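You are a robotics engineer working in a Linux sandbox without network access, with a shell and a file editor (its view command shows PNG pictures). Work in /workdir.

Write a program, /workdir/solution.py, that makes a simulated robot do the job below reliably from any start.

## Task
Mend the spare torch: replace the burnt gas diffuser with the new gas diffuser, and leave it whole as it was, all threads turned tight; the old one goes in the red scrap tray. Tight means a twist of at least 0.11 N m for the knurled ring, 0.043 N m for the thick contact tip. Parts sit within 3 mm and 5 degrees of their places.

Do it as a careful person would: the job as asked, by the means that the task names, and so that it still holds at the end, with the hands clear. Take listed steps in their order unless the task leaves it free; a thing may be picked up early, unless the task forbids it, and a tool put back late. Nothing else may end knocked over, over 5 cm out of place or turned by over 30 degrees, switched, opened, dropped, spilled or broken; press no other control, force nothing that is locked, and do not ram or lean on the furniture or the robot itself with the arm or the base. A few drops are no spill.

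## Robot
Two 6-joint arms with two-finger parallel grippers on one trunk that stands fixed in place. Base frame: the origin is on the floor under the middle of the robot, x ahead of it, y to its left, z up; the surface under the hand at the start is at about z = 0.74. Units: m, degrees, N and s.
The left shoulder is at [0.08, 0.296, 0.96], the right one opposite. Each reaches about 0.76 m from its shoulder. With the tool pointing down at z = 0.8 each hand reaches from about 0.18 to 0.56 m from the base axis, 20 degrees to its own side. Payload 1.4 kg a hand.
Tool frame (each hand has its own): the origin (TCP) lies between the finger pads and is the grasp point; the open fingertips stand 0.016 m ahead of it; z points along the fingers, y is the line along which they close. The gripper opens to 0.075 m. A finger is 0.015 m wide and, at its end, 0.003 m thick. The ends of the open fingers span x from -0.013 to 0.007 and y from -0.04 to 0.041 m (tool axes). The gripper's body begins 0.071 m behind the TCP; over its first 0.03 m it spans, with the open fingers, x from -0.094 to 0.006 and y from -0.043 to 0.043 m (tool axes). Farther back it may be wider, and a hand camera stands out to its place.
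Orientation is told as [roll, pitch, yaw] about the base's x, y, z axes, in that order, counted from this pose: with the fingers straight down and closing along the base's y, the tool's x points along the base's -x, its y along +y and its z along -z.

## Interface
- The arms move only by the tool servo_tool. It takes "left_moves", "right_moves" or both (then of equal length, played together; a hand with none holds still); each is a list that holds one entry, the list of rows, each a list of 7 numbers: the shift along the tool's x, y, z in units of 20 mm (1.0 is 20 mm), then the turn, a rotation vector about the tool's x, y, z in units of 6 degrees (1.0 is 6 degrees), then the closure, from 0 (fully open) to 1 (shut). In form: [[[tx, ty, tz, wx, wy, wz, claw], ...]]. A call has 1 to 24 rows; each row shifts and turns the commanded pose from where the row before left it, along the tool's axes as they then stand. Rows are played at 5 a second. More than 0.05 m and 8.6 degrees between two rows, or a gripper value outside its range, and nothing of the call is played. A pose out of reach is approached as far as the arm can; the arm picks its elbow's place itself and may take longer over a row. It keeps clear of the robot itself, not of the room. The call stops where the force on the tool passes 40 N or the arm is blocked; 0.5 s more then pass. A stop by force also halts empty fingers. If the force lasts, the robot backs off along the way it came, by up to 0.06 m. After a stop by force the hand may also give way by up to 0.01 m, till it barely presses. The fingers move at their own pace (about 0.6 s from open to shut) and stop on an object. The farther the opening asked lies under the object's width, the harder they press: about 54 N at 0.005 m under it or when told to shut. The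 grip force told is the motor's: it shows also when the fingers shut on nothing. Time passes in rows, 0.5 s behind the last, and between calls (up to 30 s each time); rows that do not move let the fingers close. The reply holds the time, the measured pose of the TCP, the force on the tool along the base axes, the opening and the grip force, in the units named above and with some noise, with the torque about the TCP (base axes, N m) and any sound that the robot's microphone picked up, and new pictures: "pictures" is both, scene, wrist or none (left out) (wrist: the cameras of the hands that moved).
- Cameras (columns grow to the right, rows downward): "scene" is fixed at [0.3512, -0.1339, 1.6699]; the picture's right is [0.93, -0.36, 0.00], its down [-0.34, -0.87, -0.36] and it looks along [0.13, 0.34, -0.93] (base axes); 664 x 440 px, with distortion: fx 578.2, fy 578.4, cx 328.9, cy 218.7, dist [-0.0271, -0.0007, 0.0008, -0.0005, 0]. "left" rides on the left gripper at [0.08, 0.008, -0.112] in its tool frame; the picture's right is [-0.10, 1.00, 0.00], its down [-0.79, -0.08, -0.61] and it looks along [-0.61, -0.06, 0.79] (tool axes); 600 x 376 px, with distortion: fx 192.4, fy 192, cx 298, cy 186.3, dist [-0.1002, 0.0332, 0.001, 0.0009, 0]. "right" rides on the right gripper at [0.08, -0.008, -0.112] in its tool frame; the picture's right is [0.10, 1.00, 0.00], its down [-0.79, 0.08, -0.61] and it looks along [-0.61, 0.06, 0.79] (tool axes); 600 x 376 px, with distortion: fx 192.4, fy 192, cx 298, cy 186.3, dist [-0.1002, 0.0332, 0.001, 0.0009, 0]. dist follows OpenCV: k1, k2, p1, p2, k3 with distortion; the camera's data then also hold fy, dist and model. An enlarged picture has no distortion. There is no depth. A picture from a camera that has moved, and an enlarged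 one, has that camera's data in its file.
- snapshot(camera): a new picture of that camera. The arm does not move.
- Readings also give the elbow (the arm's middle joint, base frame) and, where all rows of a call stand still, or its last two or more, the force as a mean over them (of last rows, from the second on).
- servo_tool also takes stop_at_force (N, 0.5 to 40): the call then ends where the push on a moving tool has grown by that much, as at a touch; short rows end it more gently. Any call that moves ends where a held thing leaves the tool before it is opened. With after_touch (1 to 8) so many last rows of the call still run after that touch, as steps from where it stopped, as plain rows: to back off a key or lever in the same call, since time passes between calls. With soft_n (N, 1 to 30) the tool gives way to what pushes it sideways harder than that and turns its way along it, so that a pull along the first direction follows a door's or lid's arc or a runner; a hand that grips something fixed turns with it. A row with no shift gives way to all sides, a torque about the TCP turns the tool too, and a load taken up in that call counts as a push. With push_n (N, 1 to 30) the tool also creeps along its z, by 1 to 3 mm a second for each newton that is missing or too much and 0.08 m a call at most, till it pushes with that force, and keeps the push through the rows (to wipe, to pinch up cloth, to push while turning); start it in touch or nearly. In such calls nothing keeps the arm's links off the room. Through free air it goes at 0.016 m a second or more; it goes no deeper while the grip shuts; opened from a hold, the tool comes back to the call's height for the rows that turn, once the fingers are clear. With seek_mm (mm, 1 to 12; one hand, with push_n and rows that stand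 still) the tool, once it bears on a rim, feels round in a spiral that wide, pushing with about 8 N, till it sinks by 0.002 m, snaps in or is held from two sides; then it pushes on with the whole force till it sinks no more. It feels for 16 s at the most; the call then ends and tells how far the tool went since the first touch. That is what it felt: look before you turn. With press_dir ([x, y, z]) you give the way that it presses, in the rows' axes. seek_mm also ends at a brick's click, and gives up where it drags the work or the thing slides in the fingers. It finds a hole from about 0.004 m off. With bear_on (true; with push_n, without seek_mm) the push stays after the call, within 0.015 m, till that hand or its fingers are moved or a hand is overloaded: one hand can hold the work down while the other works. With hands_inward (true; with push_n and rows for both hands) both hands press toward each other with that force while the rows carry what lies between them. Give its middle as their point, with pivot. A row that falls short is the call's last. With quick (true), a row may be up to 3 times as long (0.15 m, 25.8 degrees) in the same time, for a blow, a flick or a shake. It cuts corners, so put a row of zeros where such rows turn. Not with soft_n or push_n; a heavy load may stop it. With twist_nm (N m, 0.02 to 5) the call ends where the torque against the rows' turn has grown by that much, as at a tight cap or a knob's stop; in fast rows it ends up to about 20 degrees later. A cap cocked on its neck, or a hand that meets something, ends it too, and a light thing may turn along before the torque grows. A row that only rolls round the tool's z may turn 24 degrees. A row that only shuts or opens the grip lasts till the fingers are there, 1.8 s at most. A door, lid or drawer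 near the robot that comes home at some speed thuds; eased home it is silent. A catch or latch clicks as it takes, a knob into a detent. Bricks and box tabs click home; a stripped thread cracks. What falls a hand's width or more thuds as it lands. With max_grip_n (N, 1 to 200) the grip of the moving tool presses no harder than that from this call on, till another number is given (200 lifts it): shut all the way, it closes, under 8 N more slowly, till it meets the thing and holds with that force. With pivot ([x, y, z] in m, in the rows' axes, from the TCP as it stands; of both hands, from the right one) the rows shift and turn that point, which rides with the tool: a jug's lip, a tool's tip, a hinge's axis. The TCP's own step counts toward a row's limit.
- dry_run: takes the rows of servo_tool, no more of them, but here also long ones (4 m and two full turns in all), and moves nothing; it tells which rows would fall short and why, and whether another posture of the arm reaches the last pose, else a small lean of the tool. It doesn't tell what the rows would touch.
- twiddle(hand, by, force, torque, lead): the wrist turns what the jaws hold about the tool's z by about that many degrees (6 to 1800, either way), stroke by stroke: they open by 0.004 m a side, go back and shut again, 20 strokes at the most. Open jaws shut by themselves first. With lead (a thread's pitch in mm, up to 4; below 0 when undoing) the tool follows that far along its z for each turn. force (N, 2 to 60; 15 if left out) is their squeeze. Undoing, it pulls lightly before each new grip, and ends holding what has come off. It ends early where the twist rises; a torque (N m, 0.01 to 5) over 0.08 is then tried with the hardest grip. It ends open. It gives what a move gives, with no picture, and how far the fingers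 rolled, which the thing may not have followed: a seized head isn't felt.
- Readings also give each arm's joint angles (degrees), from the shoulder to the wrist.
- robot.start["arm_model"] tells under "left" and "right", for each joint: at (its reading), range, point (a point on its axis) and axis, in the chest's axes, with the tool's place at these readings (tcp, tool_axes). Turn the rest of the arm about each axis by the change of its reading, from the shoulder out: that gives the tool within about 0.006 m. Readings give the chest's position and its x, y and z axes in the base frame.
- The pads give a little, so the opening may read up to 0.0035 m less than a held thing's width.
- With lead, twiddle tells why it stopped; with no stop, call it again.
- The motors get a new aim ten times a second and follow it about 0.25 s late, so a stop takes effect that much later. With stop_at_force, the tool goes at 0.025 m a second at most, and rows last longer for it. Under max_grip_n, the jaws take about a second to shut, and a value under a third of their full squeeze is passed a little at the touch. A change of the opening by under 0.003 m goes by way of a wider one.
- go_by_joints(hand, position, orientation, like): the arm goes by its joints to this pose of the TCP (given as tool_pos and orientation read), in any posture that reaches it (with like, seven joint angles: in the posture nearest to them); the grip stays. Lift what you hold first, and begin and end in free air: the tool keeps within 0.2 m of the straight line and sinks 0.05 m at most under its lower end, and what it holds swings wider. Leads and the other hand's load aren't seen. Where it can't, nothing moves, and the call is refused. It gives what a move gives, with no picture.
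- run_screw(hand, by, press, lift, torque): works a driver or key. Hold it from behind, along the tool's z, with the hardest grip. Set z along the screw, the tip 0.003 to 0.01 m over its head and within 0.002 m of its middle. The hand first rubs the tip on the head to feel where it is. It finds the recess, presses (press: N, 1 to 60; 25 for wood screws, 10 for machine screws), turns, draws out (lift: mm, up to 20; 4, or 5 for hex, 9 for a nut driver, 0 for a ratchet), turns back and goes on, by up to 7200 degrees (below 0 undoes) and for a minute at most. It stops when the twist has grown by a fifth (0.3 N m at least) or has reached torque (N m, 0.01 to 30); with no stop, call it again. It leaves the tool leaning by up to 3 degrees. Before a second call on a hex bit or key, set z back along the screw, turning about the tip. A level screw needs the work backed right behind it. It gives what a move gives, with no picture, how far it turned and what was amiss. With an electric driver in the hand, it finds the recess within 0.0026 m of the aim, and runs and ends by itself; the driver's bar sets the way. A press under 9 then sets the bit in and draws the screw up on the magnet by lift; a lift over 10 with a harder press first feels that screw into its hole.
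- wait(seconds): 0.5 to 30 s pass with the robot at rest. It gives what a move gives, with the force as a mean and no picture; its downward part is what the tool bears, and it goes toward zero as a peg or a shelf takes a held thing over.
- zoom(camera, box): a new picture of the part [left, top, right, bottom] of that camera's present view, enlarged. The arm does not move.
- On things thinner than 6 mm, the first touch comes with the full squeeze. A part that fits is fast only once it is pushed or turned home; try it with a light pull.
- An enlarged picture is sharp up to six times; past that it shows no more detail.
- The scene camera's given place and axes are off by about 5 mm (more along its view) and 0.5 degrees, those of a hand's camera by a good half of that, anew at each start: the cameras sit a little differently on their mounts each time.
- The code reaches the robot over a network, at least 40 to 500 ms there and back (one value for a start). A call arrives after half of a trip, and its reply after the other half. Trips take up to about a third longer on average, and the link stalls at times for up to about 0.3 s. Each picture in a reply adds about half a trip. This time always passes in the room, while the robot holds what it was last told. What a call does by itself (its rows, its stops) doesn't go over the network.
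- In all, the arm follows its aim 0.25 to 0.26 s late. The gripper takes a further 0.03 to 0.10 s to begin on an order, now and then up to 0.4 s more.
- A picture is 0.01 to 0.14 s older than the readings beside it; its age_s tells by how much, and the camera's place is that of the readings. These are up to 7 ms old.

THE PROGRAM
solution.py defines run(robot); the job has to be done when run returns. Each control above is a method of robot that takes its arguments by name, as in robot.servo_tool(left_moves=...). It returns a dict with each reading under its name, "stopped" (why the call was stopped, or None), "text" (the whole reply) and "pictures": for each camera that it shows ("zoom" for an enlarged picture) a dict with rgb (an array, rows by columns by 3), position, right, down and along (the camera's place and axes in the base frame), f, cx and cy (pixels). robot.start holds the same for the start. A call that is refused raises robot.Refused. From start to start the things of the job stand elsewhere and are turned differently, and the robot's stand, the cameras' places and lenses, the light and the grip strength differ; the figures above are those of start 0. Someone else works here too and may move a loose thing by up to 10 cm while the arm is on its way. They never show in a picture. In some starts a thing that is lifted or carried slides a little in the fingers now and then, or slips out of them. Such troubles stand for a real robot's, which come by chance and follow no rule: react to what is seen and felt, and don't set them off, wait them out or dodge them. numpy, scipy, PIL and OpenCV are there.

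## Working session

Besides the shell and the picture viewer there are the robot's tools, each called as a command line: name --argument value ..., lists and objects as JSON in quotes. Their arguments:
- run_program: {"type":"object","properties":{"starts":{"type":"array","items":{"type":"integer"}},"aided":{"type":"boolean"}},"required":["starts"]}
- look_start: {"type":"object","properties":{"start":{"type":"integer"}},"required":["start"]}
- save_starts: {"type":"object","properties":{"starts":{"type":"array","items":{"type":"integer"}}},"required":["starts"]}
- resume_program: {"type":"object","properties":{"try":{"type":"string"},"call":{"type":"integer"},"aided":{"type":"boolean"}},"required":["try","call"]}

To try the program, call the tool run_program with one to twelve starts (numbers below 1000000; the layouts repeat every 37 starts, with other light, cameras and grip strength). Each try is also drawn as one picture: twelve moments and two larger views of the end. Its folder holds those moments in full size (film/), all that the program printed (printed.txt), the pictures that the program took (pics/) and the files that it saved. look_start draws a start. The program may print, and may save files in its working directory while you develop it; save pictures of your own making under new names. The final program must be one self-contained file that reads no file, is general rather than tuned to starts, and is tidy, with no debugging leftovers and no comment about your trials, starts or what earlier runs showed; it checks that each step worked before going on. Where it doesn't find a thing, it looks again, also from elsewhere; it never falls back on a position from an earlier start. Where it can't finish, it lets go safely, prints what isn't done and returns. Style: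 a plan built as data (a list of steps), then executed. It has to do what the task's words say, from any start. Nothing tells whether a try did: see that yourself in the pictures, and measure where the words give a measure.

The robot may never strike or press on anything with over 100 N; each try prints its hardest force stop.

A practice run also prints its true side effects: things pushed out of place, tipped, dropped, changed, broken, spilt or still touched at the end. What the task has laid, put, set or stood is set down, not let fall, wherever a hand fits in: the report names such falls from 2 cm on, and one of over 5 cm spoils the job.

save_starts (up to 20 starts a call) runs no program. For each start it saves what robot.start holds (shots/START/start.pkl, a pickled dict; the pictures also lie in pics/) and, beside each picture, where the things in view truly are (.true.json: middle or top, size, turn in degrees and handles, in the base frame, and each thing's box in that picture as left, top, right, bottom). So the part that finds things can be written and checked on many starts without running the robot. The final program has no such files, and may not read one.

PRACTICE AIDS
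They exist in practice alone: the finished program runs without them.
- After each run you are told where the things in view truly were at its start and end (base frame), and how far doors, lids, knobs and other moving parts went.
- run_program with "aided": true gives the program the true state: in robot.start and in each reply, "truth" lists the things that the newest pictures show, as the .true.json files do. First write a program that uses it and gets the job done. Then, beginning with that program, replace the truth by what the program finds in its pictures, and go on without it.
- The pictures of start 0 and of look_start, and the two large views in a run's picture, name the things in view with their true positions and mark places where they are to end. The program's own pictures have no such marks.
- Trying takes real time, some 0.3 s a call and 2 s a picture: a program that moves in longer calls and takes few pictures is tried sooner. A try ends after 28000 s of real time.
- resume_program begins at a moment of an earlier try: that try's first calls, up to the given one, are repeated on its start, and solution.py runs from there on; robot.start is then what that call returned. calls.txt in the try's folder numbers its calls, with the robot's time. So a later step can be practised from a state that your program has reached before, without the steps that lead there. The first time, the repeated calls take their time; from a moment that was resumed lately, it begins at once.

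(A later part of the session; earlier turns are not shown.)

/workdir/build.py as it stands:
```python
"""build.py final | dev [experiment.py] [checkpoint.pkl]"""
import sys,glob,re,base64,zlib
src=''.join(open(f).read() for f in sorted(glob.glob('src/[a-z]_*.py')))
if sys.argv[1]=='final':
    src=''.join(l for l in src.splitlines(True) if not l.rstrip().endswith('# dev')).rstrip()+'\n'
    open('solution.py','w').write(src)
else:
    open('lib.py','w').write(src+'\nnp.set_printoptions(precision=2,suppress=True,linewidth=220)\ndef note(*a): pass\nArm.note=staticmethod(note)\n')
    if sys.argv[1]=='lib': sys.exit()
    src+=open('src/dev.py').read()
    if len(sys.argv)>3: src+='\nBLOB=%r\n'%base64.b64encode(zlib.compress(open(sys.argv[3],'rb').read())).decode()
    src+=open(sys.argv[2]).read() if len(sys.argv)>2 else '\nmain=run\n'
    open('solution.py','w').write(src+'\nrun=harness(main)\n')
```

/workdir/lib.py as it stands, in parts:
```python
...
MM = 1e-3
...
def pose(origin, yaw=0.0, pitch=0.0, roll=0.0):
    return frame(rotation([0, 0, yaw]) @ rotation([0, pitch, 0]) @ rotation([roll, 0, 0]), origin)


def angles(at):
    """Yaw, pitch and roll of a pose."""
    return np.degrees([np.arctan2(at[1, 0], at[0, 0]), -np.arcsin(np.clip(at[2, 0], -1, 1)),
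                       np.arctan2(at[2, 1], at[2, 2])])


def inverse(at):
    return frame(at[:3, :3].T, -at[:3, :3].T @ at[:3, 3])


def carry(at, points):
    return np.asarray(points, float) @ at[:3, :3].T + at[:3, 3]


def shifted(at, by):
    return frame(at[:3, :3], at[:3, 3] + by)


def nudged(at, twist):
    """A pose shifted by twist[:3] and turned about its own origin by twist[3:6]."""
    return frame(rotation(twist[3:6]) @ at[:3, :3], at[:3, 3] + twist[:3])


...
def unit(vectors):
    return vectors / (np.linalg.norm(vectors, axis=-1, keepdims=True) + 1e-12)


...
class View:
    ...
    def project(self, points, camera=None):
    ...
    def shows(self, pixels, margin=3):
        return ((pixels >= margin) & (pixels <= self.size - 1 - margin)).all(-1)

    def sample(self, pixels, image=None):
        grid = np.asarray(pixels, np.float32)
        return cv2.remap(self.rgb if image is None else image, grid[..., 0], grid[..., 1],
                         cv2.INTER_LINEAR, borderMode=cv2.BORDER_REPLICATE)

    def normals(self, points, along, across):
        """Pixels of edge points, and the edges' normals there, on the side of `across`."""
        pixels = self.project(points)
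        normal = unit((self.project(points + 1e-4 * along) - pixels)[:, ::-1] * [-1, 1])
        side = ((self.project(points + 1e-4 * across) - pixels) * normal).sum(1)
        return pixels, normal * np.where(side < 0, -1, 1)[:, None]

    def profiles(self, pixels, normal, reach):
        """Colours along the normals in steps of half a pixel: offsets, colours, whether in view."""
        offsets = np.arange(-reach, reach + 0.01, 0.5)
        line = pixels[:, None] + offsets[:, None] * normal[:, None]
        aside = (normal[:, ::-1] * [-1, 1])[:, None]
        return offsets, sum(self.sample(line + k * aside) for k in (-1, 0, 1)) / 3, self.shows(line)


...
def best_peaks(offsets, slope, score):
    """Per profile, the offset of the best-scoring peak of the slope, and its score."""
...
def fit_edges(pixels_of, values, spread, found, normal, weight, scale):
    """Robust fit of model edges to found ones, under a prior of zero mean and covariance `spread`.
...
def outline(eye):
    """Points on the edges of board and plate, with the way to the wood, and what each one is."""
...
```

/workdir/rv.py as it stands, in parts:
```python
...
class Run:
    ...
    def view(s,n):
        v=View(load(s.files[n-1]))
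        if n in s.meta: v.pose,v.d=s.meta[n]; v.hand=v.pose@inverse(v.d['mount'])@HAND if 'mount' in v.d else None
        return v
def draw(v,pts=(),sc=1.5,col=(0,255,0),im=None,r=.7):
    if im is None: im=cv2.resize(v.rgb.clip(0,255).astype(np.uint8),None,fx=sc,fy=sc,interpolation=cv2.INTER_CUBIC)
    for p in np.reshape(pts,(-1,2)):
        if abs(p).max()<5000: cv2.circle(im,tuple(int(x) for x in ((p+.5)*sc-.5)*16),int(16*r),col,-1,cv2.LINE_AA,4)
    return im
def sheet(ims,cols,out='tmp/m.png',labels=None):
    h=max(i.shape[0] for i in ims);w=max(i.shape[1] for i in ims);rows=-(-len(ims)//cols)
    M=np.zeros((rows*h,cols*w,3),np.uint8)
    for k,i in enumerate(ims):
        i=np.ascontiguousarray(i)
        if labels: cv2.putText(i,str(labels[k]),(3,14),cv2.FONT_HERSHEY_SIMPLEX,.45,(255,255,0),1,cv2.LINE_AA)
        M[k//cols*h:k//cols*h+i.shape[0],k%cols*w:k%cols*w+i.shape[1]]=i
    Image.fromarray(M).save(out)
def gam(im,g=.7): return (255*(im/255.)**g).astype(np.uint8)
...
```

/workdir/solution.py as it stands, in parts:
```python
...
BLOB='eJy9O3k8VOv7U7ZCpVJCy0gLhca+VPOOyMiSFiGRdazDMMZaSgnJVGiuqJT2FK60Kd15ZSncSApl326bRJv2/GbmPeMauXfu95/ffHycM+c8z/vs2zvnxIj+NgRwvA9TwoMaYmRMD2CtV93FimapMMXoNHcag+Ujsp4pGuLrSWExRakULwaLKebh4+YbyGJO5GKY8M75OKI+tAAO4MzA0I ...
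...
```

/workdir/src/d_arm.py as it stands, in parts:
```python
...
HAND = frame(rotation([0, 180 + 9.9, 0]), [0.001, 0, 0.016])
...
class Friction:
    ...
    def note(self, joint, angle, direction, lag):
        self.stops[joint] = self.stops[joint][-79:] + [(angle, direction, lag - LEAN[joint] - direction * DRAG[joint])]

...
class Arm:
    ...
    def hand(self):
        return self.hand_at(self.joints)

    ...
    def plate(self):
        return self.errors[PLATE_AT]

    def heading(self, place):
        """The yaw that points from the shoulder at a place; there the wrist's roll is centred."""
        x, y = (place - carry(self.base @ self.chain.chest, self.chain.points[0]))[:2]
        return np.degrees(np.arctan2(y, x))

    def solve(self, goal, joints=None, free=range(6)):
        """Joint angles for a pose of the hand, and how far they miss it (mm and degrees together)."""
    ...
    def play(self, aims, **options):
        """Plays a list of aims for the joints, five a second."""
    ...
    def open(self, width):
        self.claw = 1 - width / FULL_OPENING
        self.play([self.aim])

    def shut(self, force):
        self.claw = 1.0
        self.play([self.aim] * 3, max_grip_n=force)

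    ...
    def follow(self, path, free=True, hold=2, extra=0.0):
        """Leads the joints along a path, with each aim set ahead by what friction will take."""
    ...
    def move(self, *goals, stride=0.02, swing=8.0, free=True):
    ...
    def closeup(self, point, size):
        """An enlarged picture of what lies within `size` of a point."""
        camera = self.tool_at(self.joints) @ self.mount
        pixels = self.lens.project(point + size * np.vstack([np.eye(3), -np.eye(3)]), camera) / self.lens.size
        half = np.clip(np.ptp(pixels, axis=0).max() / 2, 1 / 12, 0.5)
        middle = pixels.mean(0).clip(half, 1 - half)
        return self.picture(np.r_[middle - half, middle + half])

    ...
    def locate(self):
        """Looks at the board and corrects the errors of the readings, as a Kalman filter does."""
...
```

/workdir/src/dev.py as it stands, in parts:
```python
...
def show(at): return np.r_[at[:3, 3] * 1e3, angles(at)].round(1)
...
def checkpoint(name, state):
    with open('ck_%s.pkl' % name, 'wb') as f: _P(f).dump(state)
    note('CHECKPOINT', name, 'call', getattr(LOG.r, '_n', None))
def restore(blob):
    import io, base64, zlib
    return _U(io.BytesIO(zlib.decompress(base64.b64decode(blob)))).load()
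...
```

View /workdir/tmp/m.png

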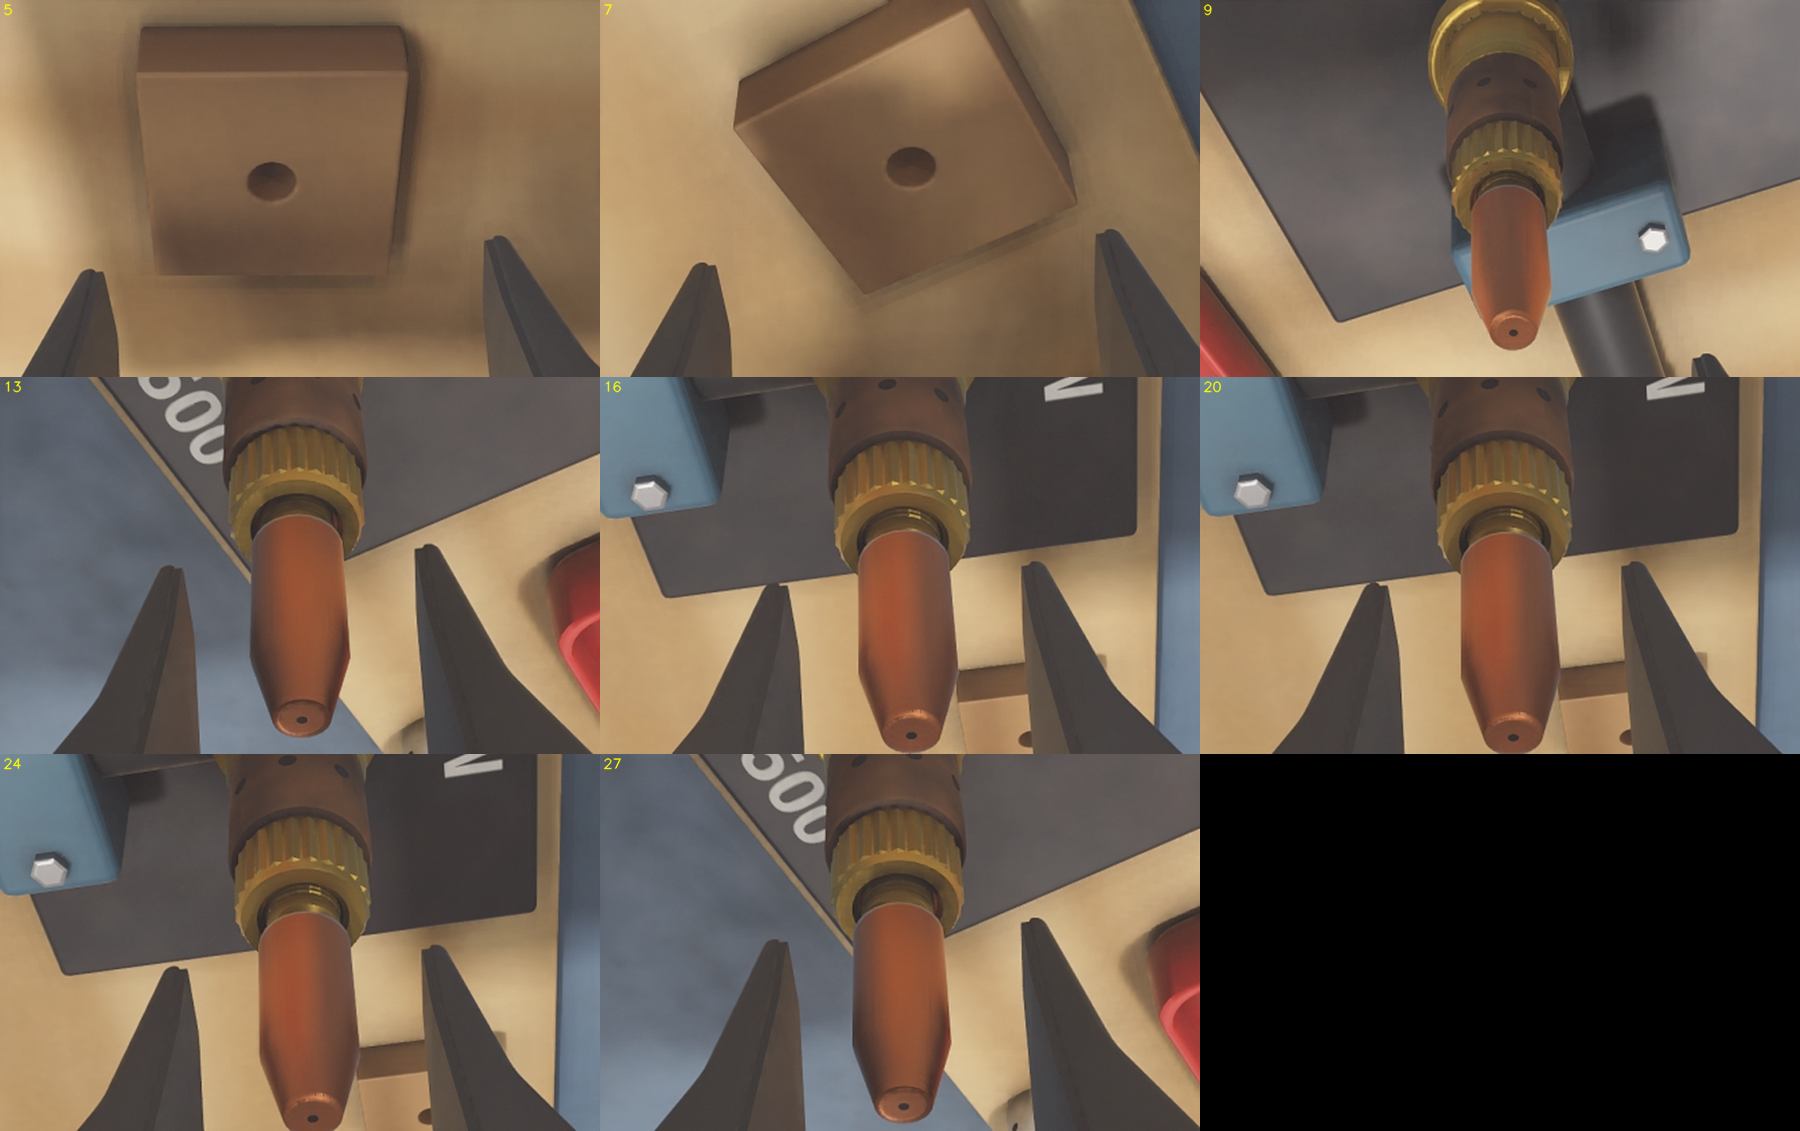

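```bash
cd /workdir && cat > tmp/meas.py <<'E'
import sys;sys.path.insert(0,'.')
from rv import *
R=Run('008')
def ray(v,uv):
    d=np.r_[(np.array(uv,float)-v.centre)/v.focal,1];return v.pose[:3,3],unit(v.pose[:3,:3]@d)
def tri(obs):
    A=np.zeros((3,3));b=np.zeros(3)
    for n,uv in obs:
        o,d=ray(R.view(n),uv);P=np.eye(3)-np.outer(d,d);A+=P;b+=P@o
    x=np.linalg.solve(A,b)
    return x*1e3,[round(1e3*np.linalg.norm(np.cross(x-o,d)),2) for o,d in(ray(R.view(n),uv) for n,uv in obs)]
def onz(n,uv,z):
    o,d=ray(R.view(n),uv);return 1e3*(o+d*(z/1e3-o[2])/d[2])
if __name__=='__main__':
    print('hole',tri([(5,(272,182)),(7,(311,167))]),onz(5,(272,182),12),onz(7,(311,167),12))
    print('corner',tri([(5,(137,72)),(7,(134,127))]),tri([(5,(408,71)),(7,(371,7))]),tri([(5,(156,274)),(7,(266,294))]),tri([(5,(386,275)),(7,(478,203))]))
    print('hole dia',onz(5,(247,182),12),onz(5,(297,182),12))
    print('dot',tri([(9,(313,333)),(13,(302,343))]),onz(9,(313,333),121),onz(13,(302,343),121))
    print('dot3',tri([(24,(312,365)),(27,(304,353))]))
E
python3 tmp/meas.py
```

```text
hole (array([-17.48, 135.51,  12.83]), [np.float64(0.14), np.float64(0.14)]) [-16.69 135.59  12.  ] [-17.33 135.95  12.  ]
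corner (array([ -9.  , 118.4 ,  -1.91]), [np.float64(14.73), np.float64(14.73)]) (array([-20.1 , 150.4 , -27.69]), [np.float64(12.08), np.float64(12.08)]) (array([-20.27, 123.27,  43.67]), [np.float64(5.97), np.float64(5.97)]) (array([-33.78, 142.57,  38.93]), [np.float64(9.92), np.float64(9.92)])
hole dia [-16.72 132.    12.  ] [-16.66 139.17  12.  ]
dot (array([ -0.18,   1.04, 122.5 ]), [np.float64(0.05), np.float64(0.05)]) [  1.01   0.64 121.  ] [ -0.98  -0.45 121.  ]
dot3 (array([ -0.31,   1.08, 124.21]), [np.float64(0.28), np.float64(0.28)])
```

```bash
cd /workdir && cat > src/c_parts.py <<'E'


# ---------------------------------------------------------------- round parts

def solid_edges(profile, eye, spacing=0.0012):
    """The visible rims and outline of a body turned from a profile of (radius, height) pairs.

    Returns points, the edges' directions there, and whether each point lies on the outline."""
    bearing, far = np.arctan2(eye[1], eye[0]), np.hypot(*eye[:2])
    points, along = [], []
    for (r0, z0), (r1, z1) in zip(profile, profile[1:]):
        turns = bearing + np.linspace(0, 2 * np.pi, int(2 * np.pi * r0 / spacing), endpoint=False)
        points += [(r0 * np.cos(a), r0 * np.sin(a), z0) for a in turns]
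        along += [(-np.sin(a), np.cos(a), 0) for a in turns]
        touch = (r0 + (r1 - r0) * (eye[2] - z0) / (z1 - z0)) / far if z1 - z0 > 2 * spacing else 1
        for a in bearing + np.array([-1, 1]) * np.arccos(touch) if abs(touch) < 1 else ():
            ends = np.array([(r * np.cos(a), r * np.sin(a), z) for r, z in ((r0, z0), (r1, z1))])
            line = np.linspace(*ends, int((z1 - z0) / spacing) + 1)[1:-1]
            points += list(line)
            along += [unit(ends[1] - ends[0])] * len(line)
    points, along = np.array(points), np.array(along)
    seen = ~pierces(profile, points, unit(eye - points))
    return points[seen], along[seen], ~pierces(profile, points[seen], unit(points[seen] - eye))


def pierces(profile, points, ways):
    """Whether rays from points run through the body."""
    cell, low = 0.0001, profile[:, 1].min() - 0.001
    section = np.zeros((int(np.ptp(profile[:, 1]) / cell) + 20, int(profile[:, 0].max() / cell) + 10), np.uint8)
    section = cv2.erode(cv2.fillPoly(section, [np.int32(np.round((profile - [0, low]) / cell))], 1), np.ones((3, 3)))
    rays = points[:, None] + ways[:, None] * np.geomspace(0.0008, 0.1, 50)[:, None]
    rows = np.round((rays[..., 2] - low) / cell).astype(int).clip(0, len(section) - 1)
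    columns = np.round(np.hypot(rays[..., 0], rays[..., 1]) / cell).astype(int).clip(0, section.shape[1] - 1)
    return section[rows, columns].any(1)
E
python3 build.py lib; cat > tmp/m2.py <<'E'
import sys;sys.path.insert(0,'tmp')
from meas import *
for n in(9,13,16,20,24,27):
    v=R.view(n);print(n,v.hand[:3,3]*1e3,angles(v.hand),v.focal)
# unwrap: rectify on the vertical plane through the axis facing the camera, and on the near generatrix
O=np.array([-.25,1.05,0])*MM
ims=[]
TIP=[(0,0),(3,0),(3,8),(6,8),(6,29),(3.5,37.5),(3,38),(0,38)]
prof=MM*np.array([(0,34),(14.5,34),(14.5,39),(11.5,39),(11.5,54),(10.5,54),(10.5,76),(9.5,76),(9.5,88),(6.3,88),(6.3,80),(5.2,80),(5.2,92.5)]+[(r,z+84.5) for r,z in TIP[3:]])
for n in(9,13):
    v=R.view(n);P,A,S=solid_edges(prof,v.pose[:3,3]-O)
    im=gam(draw(v,sc=2.6));im=draw(v,v.project(P+O),2.6,im=im,r=1);ims.append(im[:,400:1200])
sheet(ims,2)
E
python3 tmp/m2.py
```

```text
9 [ -2.17   0.16 138.71] [-14.75   0.35  -0.08] [1106.1 1106.1]
13 [-0.55 -0.22 97.82] [-113.81   -0.08   -0.24] [1137.6 1137.6]
16 [-0.39  3.03 98.37] [86.26 -0.12  0.22] [1136.1 1136.1]
20 [-0.23  2.63 98.8 ] [86.31 -0.33  0.06] [1136.1 1136.1]
24 [-0.29  3.87 98.81] [86.29 -0.41  0.28] [1136.1 1136.1]
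27 [ 0.96  0.98 98.92] [-114.26   -0.11    0.08] [1132.1 1132.1]
```

View /workdir/tmp/m.png

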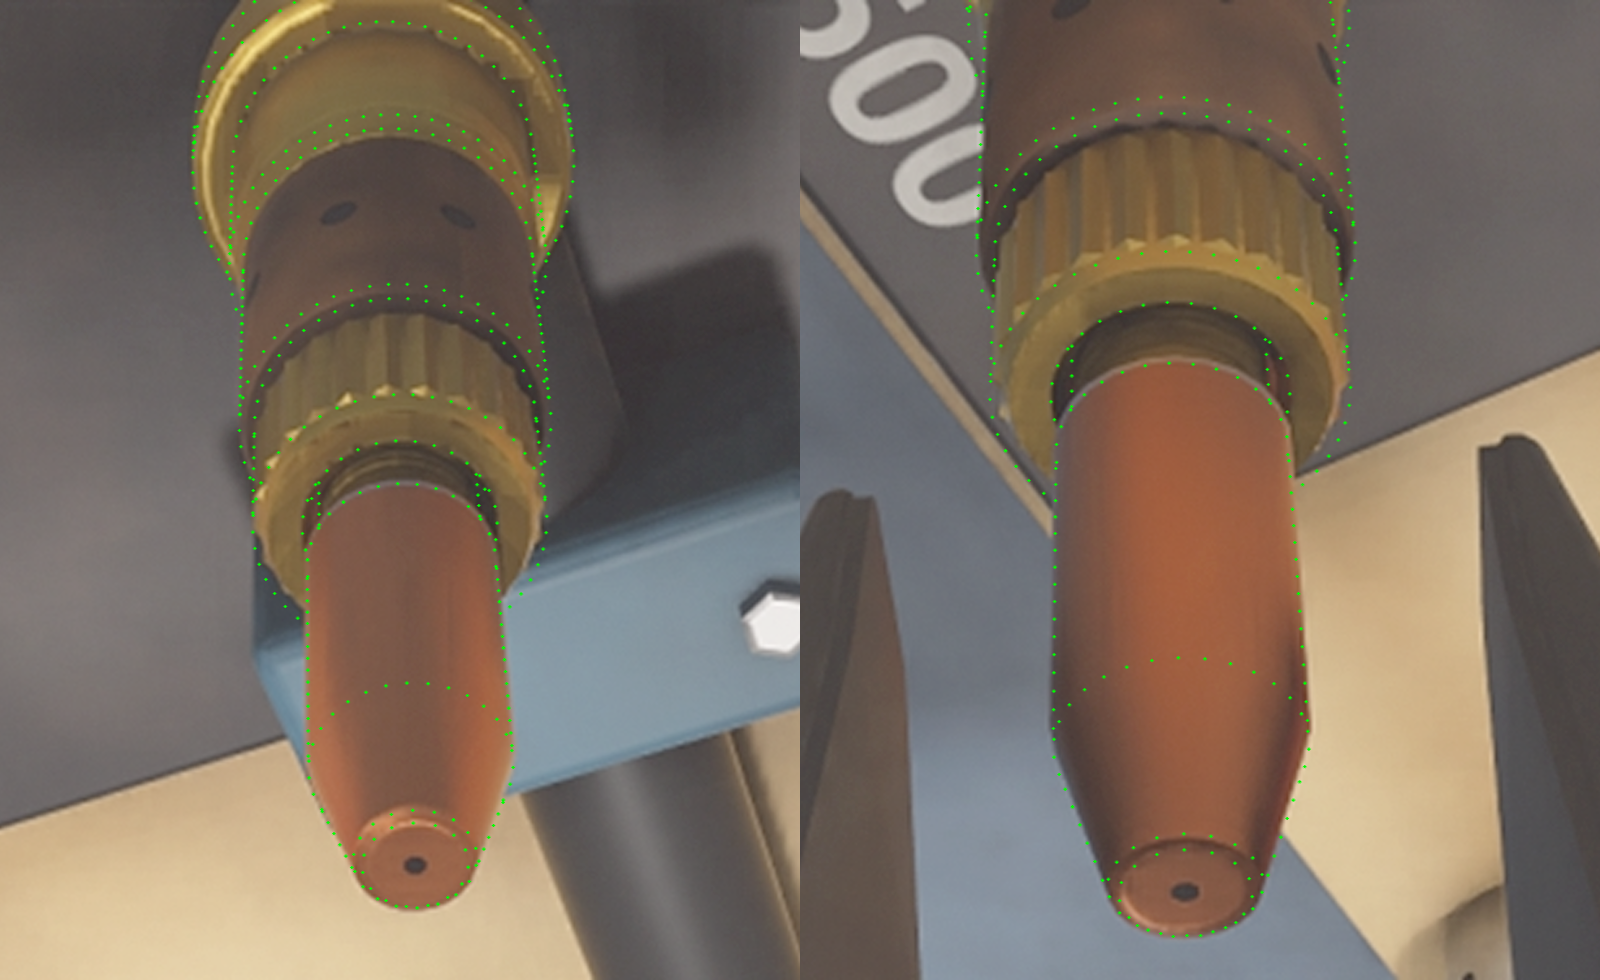

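```bash
cd /workdir
cat > e7.py <<'E'
def wr(arm):
    r=arm.reply;return np.array(r.get('left_mean force',r['left_contact_force'])),np.array(r['left_ft_torque']),r['left_gripper_width'],r['left_finger_force']
def main(robot):
    arm=restore(BLOB);h=arm.heading(np.zeros(3));W=(0,3,4,5)
    trim={1:np.zeros(6),-1:np.zeros(6)}
    def spin(way,free):
        G=pose([*arm.plate[:2],arm.hand[2,3]],h+100*way,0)
        path,miss=arm.line(G,swing=16,free=W)
        arm.follow(path,free=False,hold=2,extra=np.linspace(0,1,len(path))[:,None]*trim[way])
        err=(path[-1]-arm.joints)*np.isin(range(6),W);trim[way]+=.6*err
        note('spin',way,miss,show(arm.hand),err,*wr(arm))
    for k in range(3,20):
        arm.shut(20);spin(1,False)
        z=arm.hand[2,3];a=arm.aim
        arm.move(shifted(arm.hand,[0,0,.008]),free=False);note(k+1,'pull',(arm.hand[2,3]-z)*1e3,show(arm.hand),*wr(arm))
        if arm.hand[2,3]-z>.003: break
        arm.play([a]*2);arm.open(.026);note('open',show(arm.hand));spin(-1,True)
    arm.locate();arm.closeup(arm.hand[:3,3],.03)
    checkpoint('off',arm)
    arm.move(shifted(arm.hand,[0,0,.015]));arm.move(pose([-.01,0,.13],h,0));arm.play([arm.aim]*2);arm.locate();arm.closeup(arm.hand[:3,3]-[0,0,.01],.03)
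    arm.move(pose([.012,0,.125],h,0));arm.play([arm.aim]*2);arm.locate();arm.closeup(arm.hand[:3,3]-[0,0,.015],.03)
    checkpoint('off2',arm)
E
python3 build.py dev e7.py runs/008_start0/ck_tip3.pkl
```

```text
(no output)
```

resume_program --try "008_start0" --call 155 --aided true

```text
start 0: the program ran to its end; ended at 344 s after 38 calls; force stops 0; side effects: tn tip is still touched; picture: runs/009_start0/film.png
truly, at the start (base frame, m): new gas diffuser middle [0.417, 0.049, 0.761], turned 120.0 degrees; thick contact tip middle [0.452, 0.2, 0.852], turned -90.0 degrees; copper nozzle middle [0.452, 0.2, 0.831], turned -90.0 degrees; scrap top [0.52, 0.057, 0.754], turned 3.0 degrees; spare torch neck middle [0.505, 0.2, 0.795], turned -90.0 degrees; torch parts board middle [0.52, 0.2, 0.751], turned -90.0 degrees; red scrap tray middle [0.52, 0.057, 0.762], turned 3.0 degrees
truly, at the end (base frame, m): new gas diffuser middle [0.417, 0.049, 0.761], turned 120.0 degrees; knurled ring middle [0.452, 0.2, 0.831], turned -90.0 degrees; thick contact tip middle [0.465, 0.2, 0.882], turned -34.0 degrees; copper nozzle middle [0.429, 0.468, 0.793], turned -51.0 degrees; burnt gas diffuser middle [0.452, 0.2, 0.814], turned -90.0 degrees; scrap top [0.52, 0.057, 0.754], turned 3.0 degrees; spare torch neck middle [0.504, 0.2, 0.795], turned -90.0 degrees; torch parts board middle [0.52, 0.2, 0.751], turned -90.0 degrees; red scrap tray middle [0.52, 0.057, 0.762], turned 3.0 degrees; torch leaflet middle [0.792, 0.152, 0.873], turned -84.0 degrees
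```

```bash
cd /workdir && cat runs/009_start0/dbg.txt | cut -c1-200; tail -1 runs/009_start0/calls.txt
```

```text
#2 p0 276s spin 1 1.08 [-0.7 1.2 98.6 87.5 0.3 0.4] [0.21 0. 0. -0.52 0.44 -1.86] [0.3 -1.9 -0.5] [-0.03 -0.12 0.04] 0.0118 21.4
#3 p0 277s 4 pull 0.0668 [-1.3 1.7 98.7 87.4 0.2 0.6] [-1.66 -0.28 -8.35] [-0.09 -0.11 0.03] 0.0118 22.1
#5 p0 279s open [-0.5 3.1 98.3 87.2 -0.2 0.4]
#6 p0 283s spin -1 1.07 [0.7 -0.1 98.2 -115.8 -0.1 0. ] [-0.03 -0. -0. 0.05 0.11 1.18] [-0.1 -0.4 0.3] [0.03 -0.06 -0.02] 0.0257 0.1
#8 p0 290s spin 1 1.12 [-0.5 2.1 99.1 86.3 -0.1 0.3] [0.14 0. -0. -0.3 -0.02 -0.69] [0.6 -1.2 -0.3] [-0.02 -0.07 0.06] 0.0115 19.4
#9 p0 292s 5 pull 0.191 [-1.4 1.6 99.3 86.1 -0.2 0.5] [-0.43 -0.33 -8.1 ] [-0.06 -0.14 -0.01] 0.0115 19.4
#11 p0 294s open [-0.6 2.9 98.6 86.1 -0.4 0.3]
#12 p0 298s spin -1 1.23 [-0.2 0.9 98.9 -114.9 -0.1 -0.2] [0.05 0. 0. -0.08 0.08 0.37] [0.4 -0.1 1. ] [0.01 -0.04 -0.01] 0.0264 0.1
#14 p0 304s spin 1 1.06 [-0.8 1.6 99.6 85.9 -0.3 0.2] [-0.05 0. -0. -0.23 -0.27 -0.57] [0.6 -1.5 -0.4] [-0.03 0. 0.06] 0.0113 17
#15 p0 306s 6 pull 0.36 [-1.3 1.4 100. 85.9 -0.4 0.4] [-2.35 0.4 -8.89] [-0.06 -0.1 -0.04] 0.0113 16.6
#17 p0 308s open [-0.7 2.9 99.4 85.4 -0.7 0.3]
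#18 p0 312s spin -1 1.31 [0.4 -0.6 99.6 -114.3 -0. 0.1] [-0.15 0. -0. 0.31 0.06 -0.41] [1. 0.2 0.3] [0.02 -0.03 -0.04] 0.0264 0.1
#20 p0 318s spin 1 1.06 [-0.7 2.6 100.3 85.7 -0.2 0.2] [0.15 0. -0. -0.23 -0.18 -0.09] [0.1 -0.9 0.6] [-0.04 -0.04 0.1 ] 0.0113 17.3
#21 p0 320s 7 pull 0.162 [-1.4 2.6 100.4 85.6 -0.2 0.4] [-1.81 -0.47 -7.94] [-0.07 -0.1 -0.04] 0.0113 17.1
#23 p0 322s open [-0.6 2.9 100.1 85.3 -0.6 0.2]
#24 p0 326s spin -1 1.24 [-0.5 2. 100.3 -114.9 -0. -0.2] [0.14 0. -0. -0.19 -0.03 0.51] [1.2 -0.6 -0.8] [0. -0.06 -0.05] 0.0262 0
#26 p0 332s spin 1 0.992 [-0.3 1.1 100.4 85. -0.2 0.1] [-0.05 0. -0. 0.05 -0.17 0.34] [1. -0.5 0.4] [-0.01 0.03 0.03] 0.0117 16.8
#27 p0 334s 8 pull 5.44 [-2. 1.4 105.8 85. -0.3 0.7] [-0.15 -0.14 -2.03] [-0.02 -0.05 0.01] 0.0117 16.9
#28 p1 334s locate 176 [0.16 -0.39 0.02 -0.1 -0.07 -0.01 -0.01 -0. 0. ] [-0.3 0.85 -0.02]
#29 p2 334s CHECKPOINT off call 30
#33 p3 341s locate 237 [-0.11 0.08 -0.03 0.04 0.06 -0.03 -0. -0.04 -0. ] [-0.31 0.85 -0.02]
#37 p5 344s locate 261 [0. 0.03 0.13 -0.01 -0.01 -0.03 0. -0.02 -0. ] [-0.31 0.81 -0.02]
#38 p6 344s CHECKPOINT off2 call 39
#38 p6 344s cpu 1.1
193 344.2 s zoom
```

```bash
cd /workdir && python3 rv.py 009 3 1.1 2 4 6; python3 - <<'E'
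from rv import *
R=Run('009')
for n in(2,4,6): v=R.view(n);print(v.hand[:3,3]*1e3,angles(v.hand))
for t in R.log[-1][2]['truth']: print(t)
E
```

```text
[ -1.64   0.87 105.78] [84.94 -0.21  0.63]
[-10.75   2.85 130.43] [-15.83   0.21   0.31]
[ 12.45   0.86 126.65] [-14.59   0.07   0.  ]
{'name': 'new gas diffuser', 'centre': [0.417, 0.049, 0.761], 'size': [0.021, 0.021, 0.022], 'yaw': 120.0, 'tilt': 0, 'foot_top_z': [0.75, 0.772]}
{'name': 'knurled ring', 'centre': [0.452, 0.2, 0.831], 'size': [0.018, 0.018, 0.012], 'yaw': -90.0, 'tilt': 0, 'foot_top_z': [0.825, 0.837]}
{'name': 'thick contact tip', 'centre': [0.465, 0.2, 0.882], 'size': [0.012, 0.012, 0.038], 'yaw': -34.0, 'tilt': 0, 'foot_top_z': [0.863, 0.901]}
{'name': 'copper nozzle', 'centre': [0.429, 0.468, 0.793], 'size': [0.029, 0.029, 0.086], 'yaw': -51.0, 'tilt': 0, 'foot_top_z': [0.75, 0.836]}
{'name': 'burnt gas diffuser', 'centre': [0.452, 0.2, 0.814], 'size': [0.021, 0.021, 0.022], 'yaw': -90.0, 'tilt': 0, 'foot_top_z': [0.803, 0.825]}
{'name': 'scrap', 'top': [0.52, 0.057, 0.754], 'size': [0.104, 0.084], 'yaw': 3.0}
{'name': 'spare torch neck', 'centre': [0.504, 0.2, 0.795], 'size': [0.14, 0.195, 0.091], 'yaw': -90.0, 'tilt': 0, 'foot_top_z': [0.75, 0.841]}
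{'name': 'torch parts board', 'centre': [0.52, 0.2, 0.751], 'size': [0.62, 0.24, 0.022], 'yaw': -90.0, 'tilt': 0, 'foot_top_z': [0.74, 0.762]}
{'name': 'red scrap tray', 'centre': [0.52, 0.057, 0.762], 'size': [0.11, 0.09, 0.025], 'yaw': 3.0, 'tilt': 0, 'foot_top_z': [0.75, 0.775]}
{'name': 'torch leaflet', 'centre': [0.792, 0.152, 0.873], 'size': [0.42, 0.193, 0.265], 'yaw': -84.0, 'tilt': 0, 'foot_top_z': [0.74, 1.005]}
```

View /workdir/tmp/m.png

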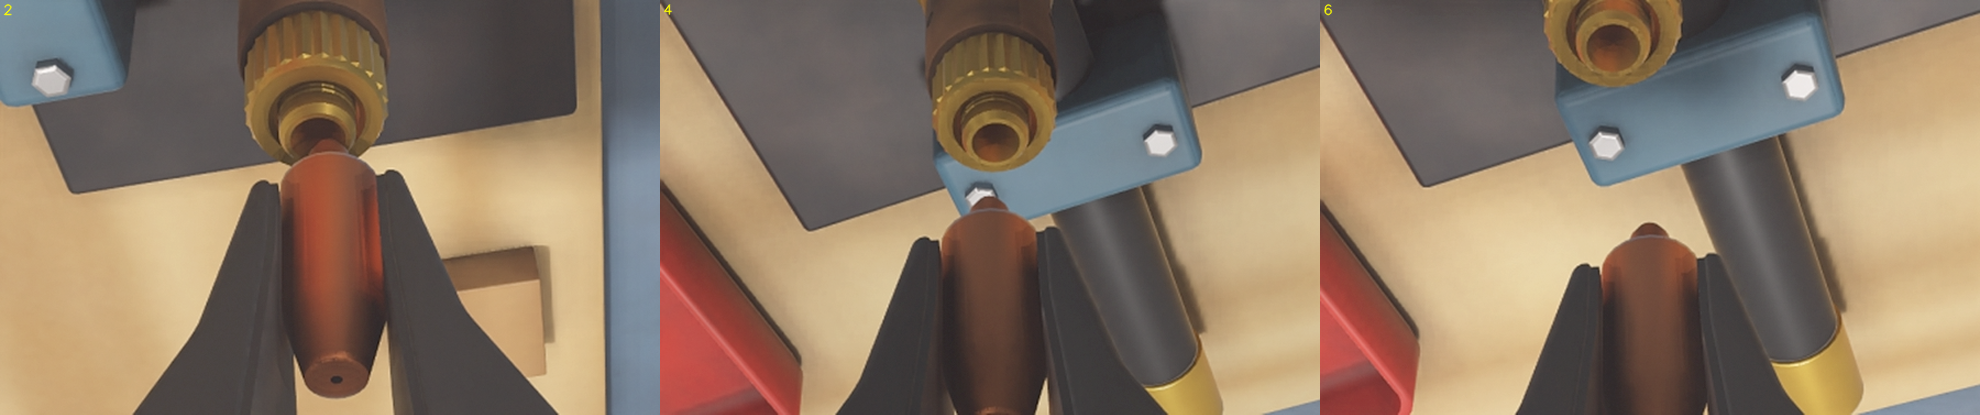

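```bash
cd /workdir
cat >> src/c_parts.py <<'E'


def fit_solid(view, profile, guess, spread, starts=(np.zeros(6),), hidden=None):
    """Fits a round part to the edges in a picture, beginning at the likeliest of some twists of a guess.

    `spread` is the covariance of the twist. Returns the pose and the share of the edges that fit."""
    tones = np.sqrt(cv2.GaussianBlur(view.rgb, (0, 0), 1.0) + 4)
    eye = view.pose[:3, 3]

    def edges(at):
        model, along, _ = solid_edges(profile, carry(inverse(at), eye))
        keep = view.shows(view.project(carry(at, model))) & (True if hidden is None else ~hidden(carry(at, model)))
        model, along = model[keep], along[keep] @ at[:3, :3].T
        return (model, *view.normals(carry(at, model), along, np.cross(carry(at, model) - eye, along)))

    def strength(values):
        pixels = view.project(carry(nudged(guess, values), model))
        inner, outer = view.sample(np.array([pixels - 2 * normal, pixels + 2 * normal]), tones)
        return np.tanh(np.linalg.norm(outer - inner, axis=-1) / 1.5).sum()

    model, _, normal = edges(guess)
    if len(model) < 20:
        return guess, 0.0
    values = max(starts, key=strength)
    for reach in (8, 4, 3):
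        model, pixels, normal = edges(nudged(guess, values))
        offsets, colours, shown = view.profiles(pixels, normal, reach + 3)
        slope = 2 * np.linalg.norm(ndimage.gaussian_filter1d(np.sqrt(colours + 4), 2.0, axis=1, order=1), axis=-1)
        good = shown & (slope > 0.12) & (abs(offsets) <= reach)
        offset, score = best_peaks(offsets, slope, good * np.tanh(slope / 0.6) / (1 + 2 * (offsets / reach) ** 2))
        values, _, miss = fit_edges(lambda v: view.project(carry(nudged(guess, v), model)), values, spread,
                                    pixels + offset[:, None] * normal, normal, 0.3 * score, max(1.2, reach / 3))
    view.found = (pixels + offset[:, None] * normal)[score > 0], model[score > 0], miss[score > 0]  # dev
    return nudged(guess, values), np.mean((score > 0) & (abs(miss) < 1.5))
E
python3 build.py lib; cat > tmp/m3.py <<'E'
import sys;sys.path.insert(0,'.')
from rv import *
import time
R=Run('009');ims=[]
TIP=MM*np.array([(0,0),(2.5,0),(2.5,8),(6,8),(6,29),(3.4,37.5),(3,38),(.6,38),(0,38)])
for n in(2,4,6):
  for sz in(.0001,.003):
    v=R.view(n);v.pose=inverse(HAND)@v.d['mount'];t=time.time()
    st=[np.array([x,0,z,0,p,0]) for x in np.arange(-4,4.1,.5)*MM for z in np.arange(-2,2.1,1)*sz for p in(-6,-3,0,3,6)]
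    at,q=fit_solid(v,TIP,pose([0,0,-.012]),np.diag([.003,.0005,sz,1,4,.01])**2,st)
    print(n,at[:3,3]*1e3,angles(at),q,time.time()-t,carry(v.hand@at,[0,0,.019])*1e3)
  P,A,S=solid_edges(TIP,carry(inverse(at),v.pose[:3,3]))
  im=gam(draw(v,sc=2.6));im=draw(v,v.project(carry(at,P)),2.6,im=im,r=1);im=draw(v,v.found[0],2.6,(255,0,255),im=im,r=1);ims.append(im[300:,550:1050])
sheet(ims,3)
E
python3 tmp/m3.py
```

```text
2 [  0.81  -0.16 -12.  ] [-0.    0.39 -0.22] 0.5806451612903226 0.04816102981567383 [ -1.4    1.77 112.78]
2 [  1.91  -0.18 -13.82] [-0.    2.31 -0.05] 0.6612903225806451 0.0458369255065918 [ -1.19   3.5  110.95]
4 [  0.81   0.06 -12.01] [-0.   -0.69  0.11] 0.632183908045977 0.04543876647949219 [-10.18   2.67 137.42]
4 [  1.87  -0.03 -13.48] [0.   0.25 0.08] 0.7272727272727273 0.0443873405456543 [ -8.88   2.22 135.95]
6 [  1.63  -0.21 -12.  ] [ 0.   -3.01 -0.12] 0.47368421052631576 0.043372392654418945 [ 13.03   0.54 133.63]
6 [  3.84  -0.1  -14.82] [-0.   -4.66  0.01] 0.6962025316455697 0.043784379959106445 [ 14.65   0.18 130.77]
```

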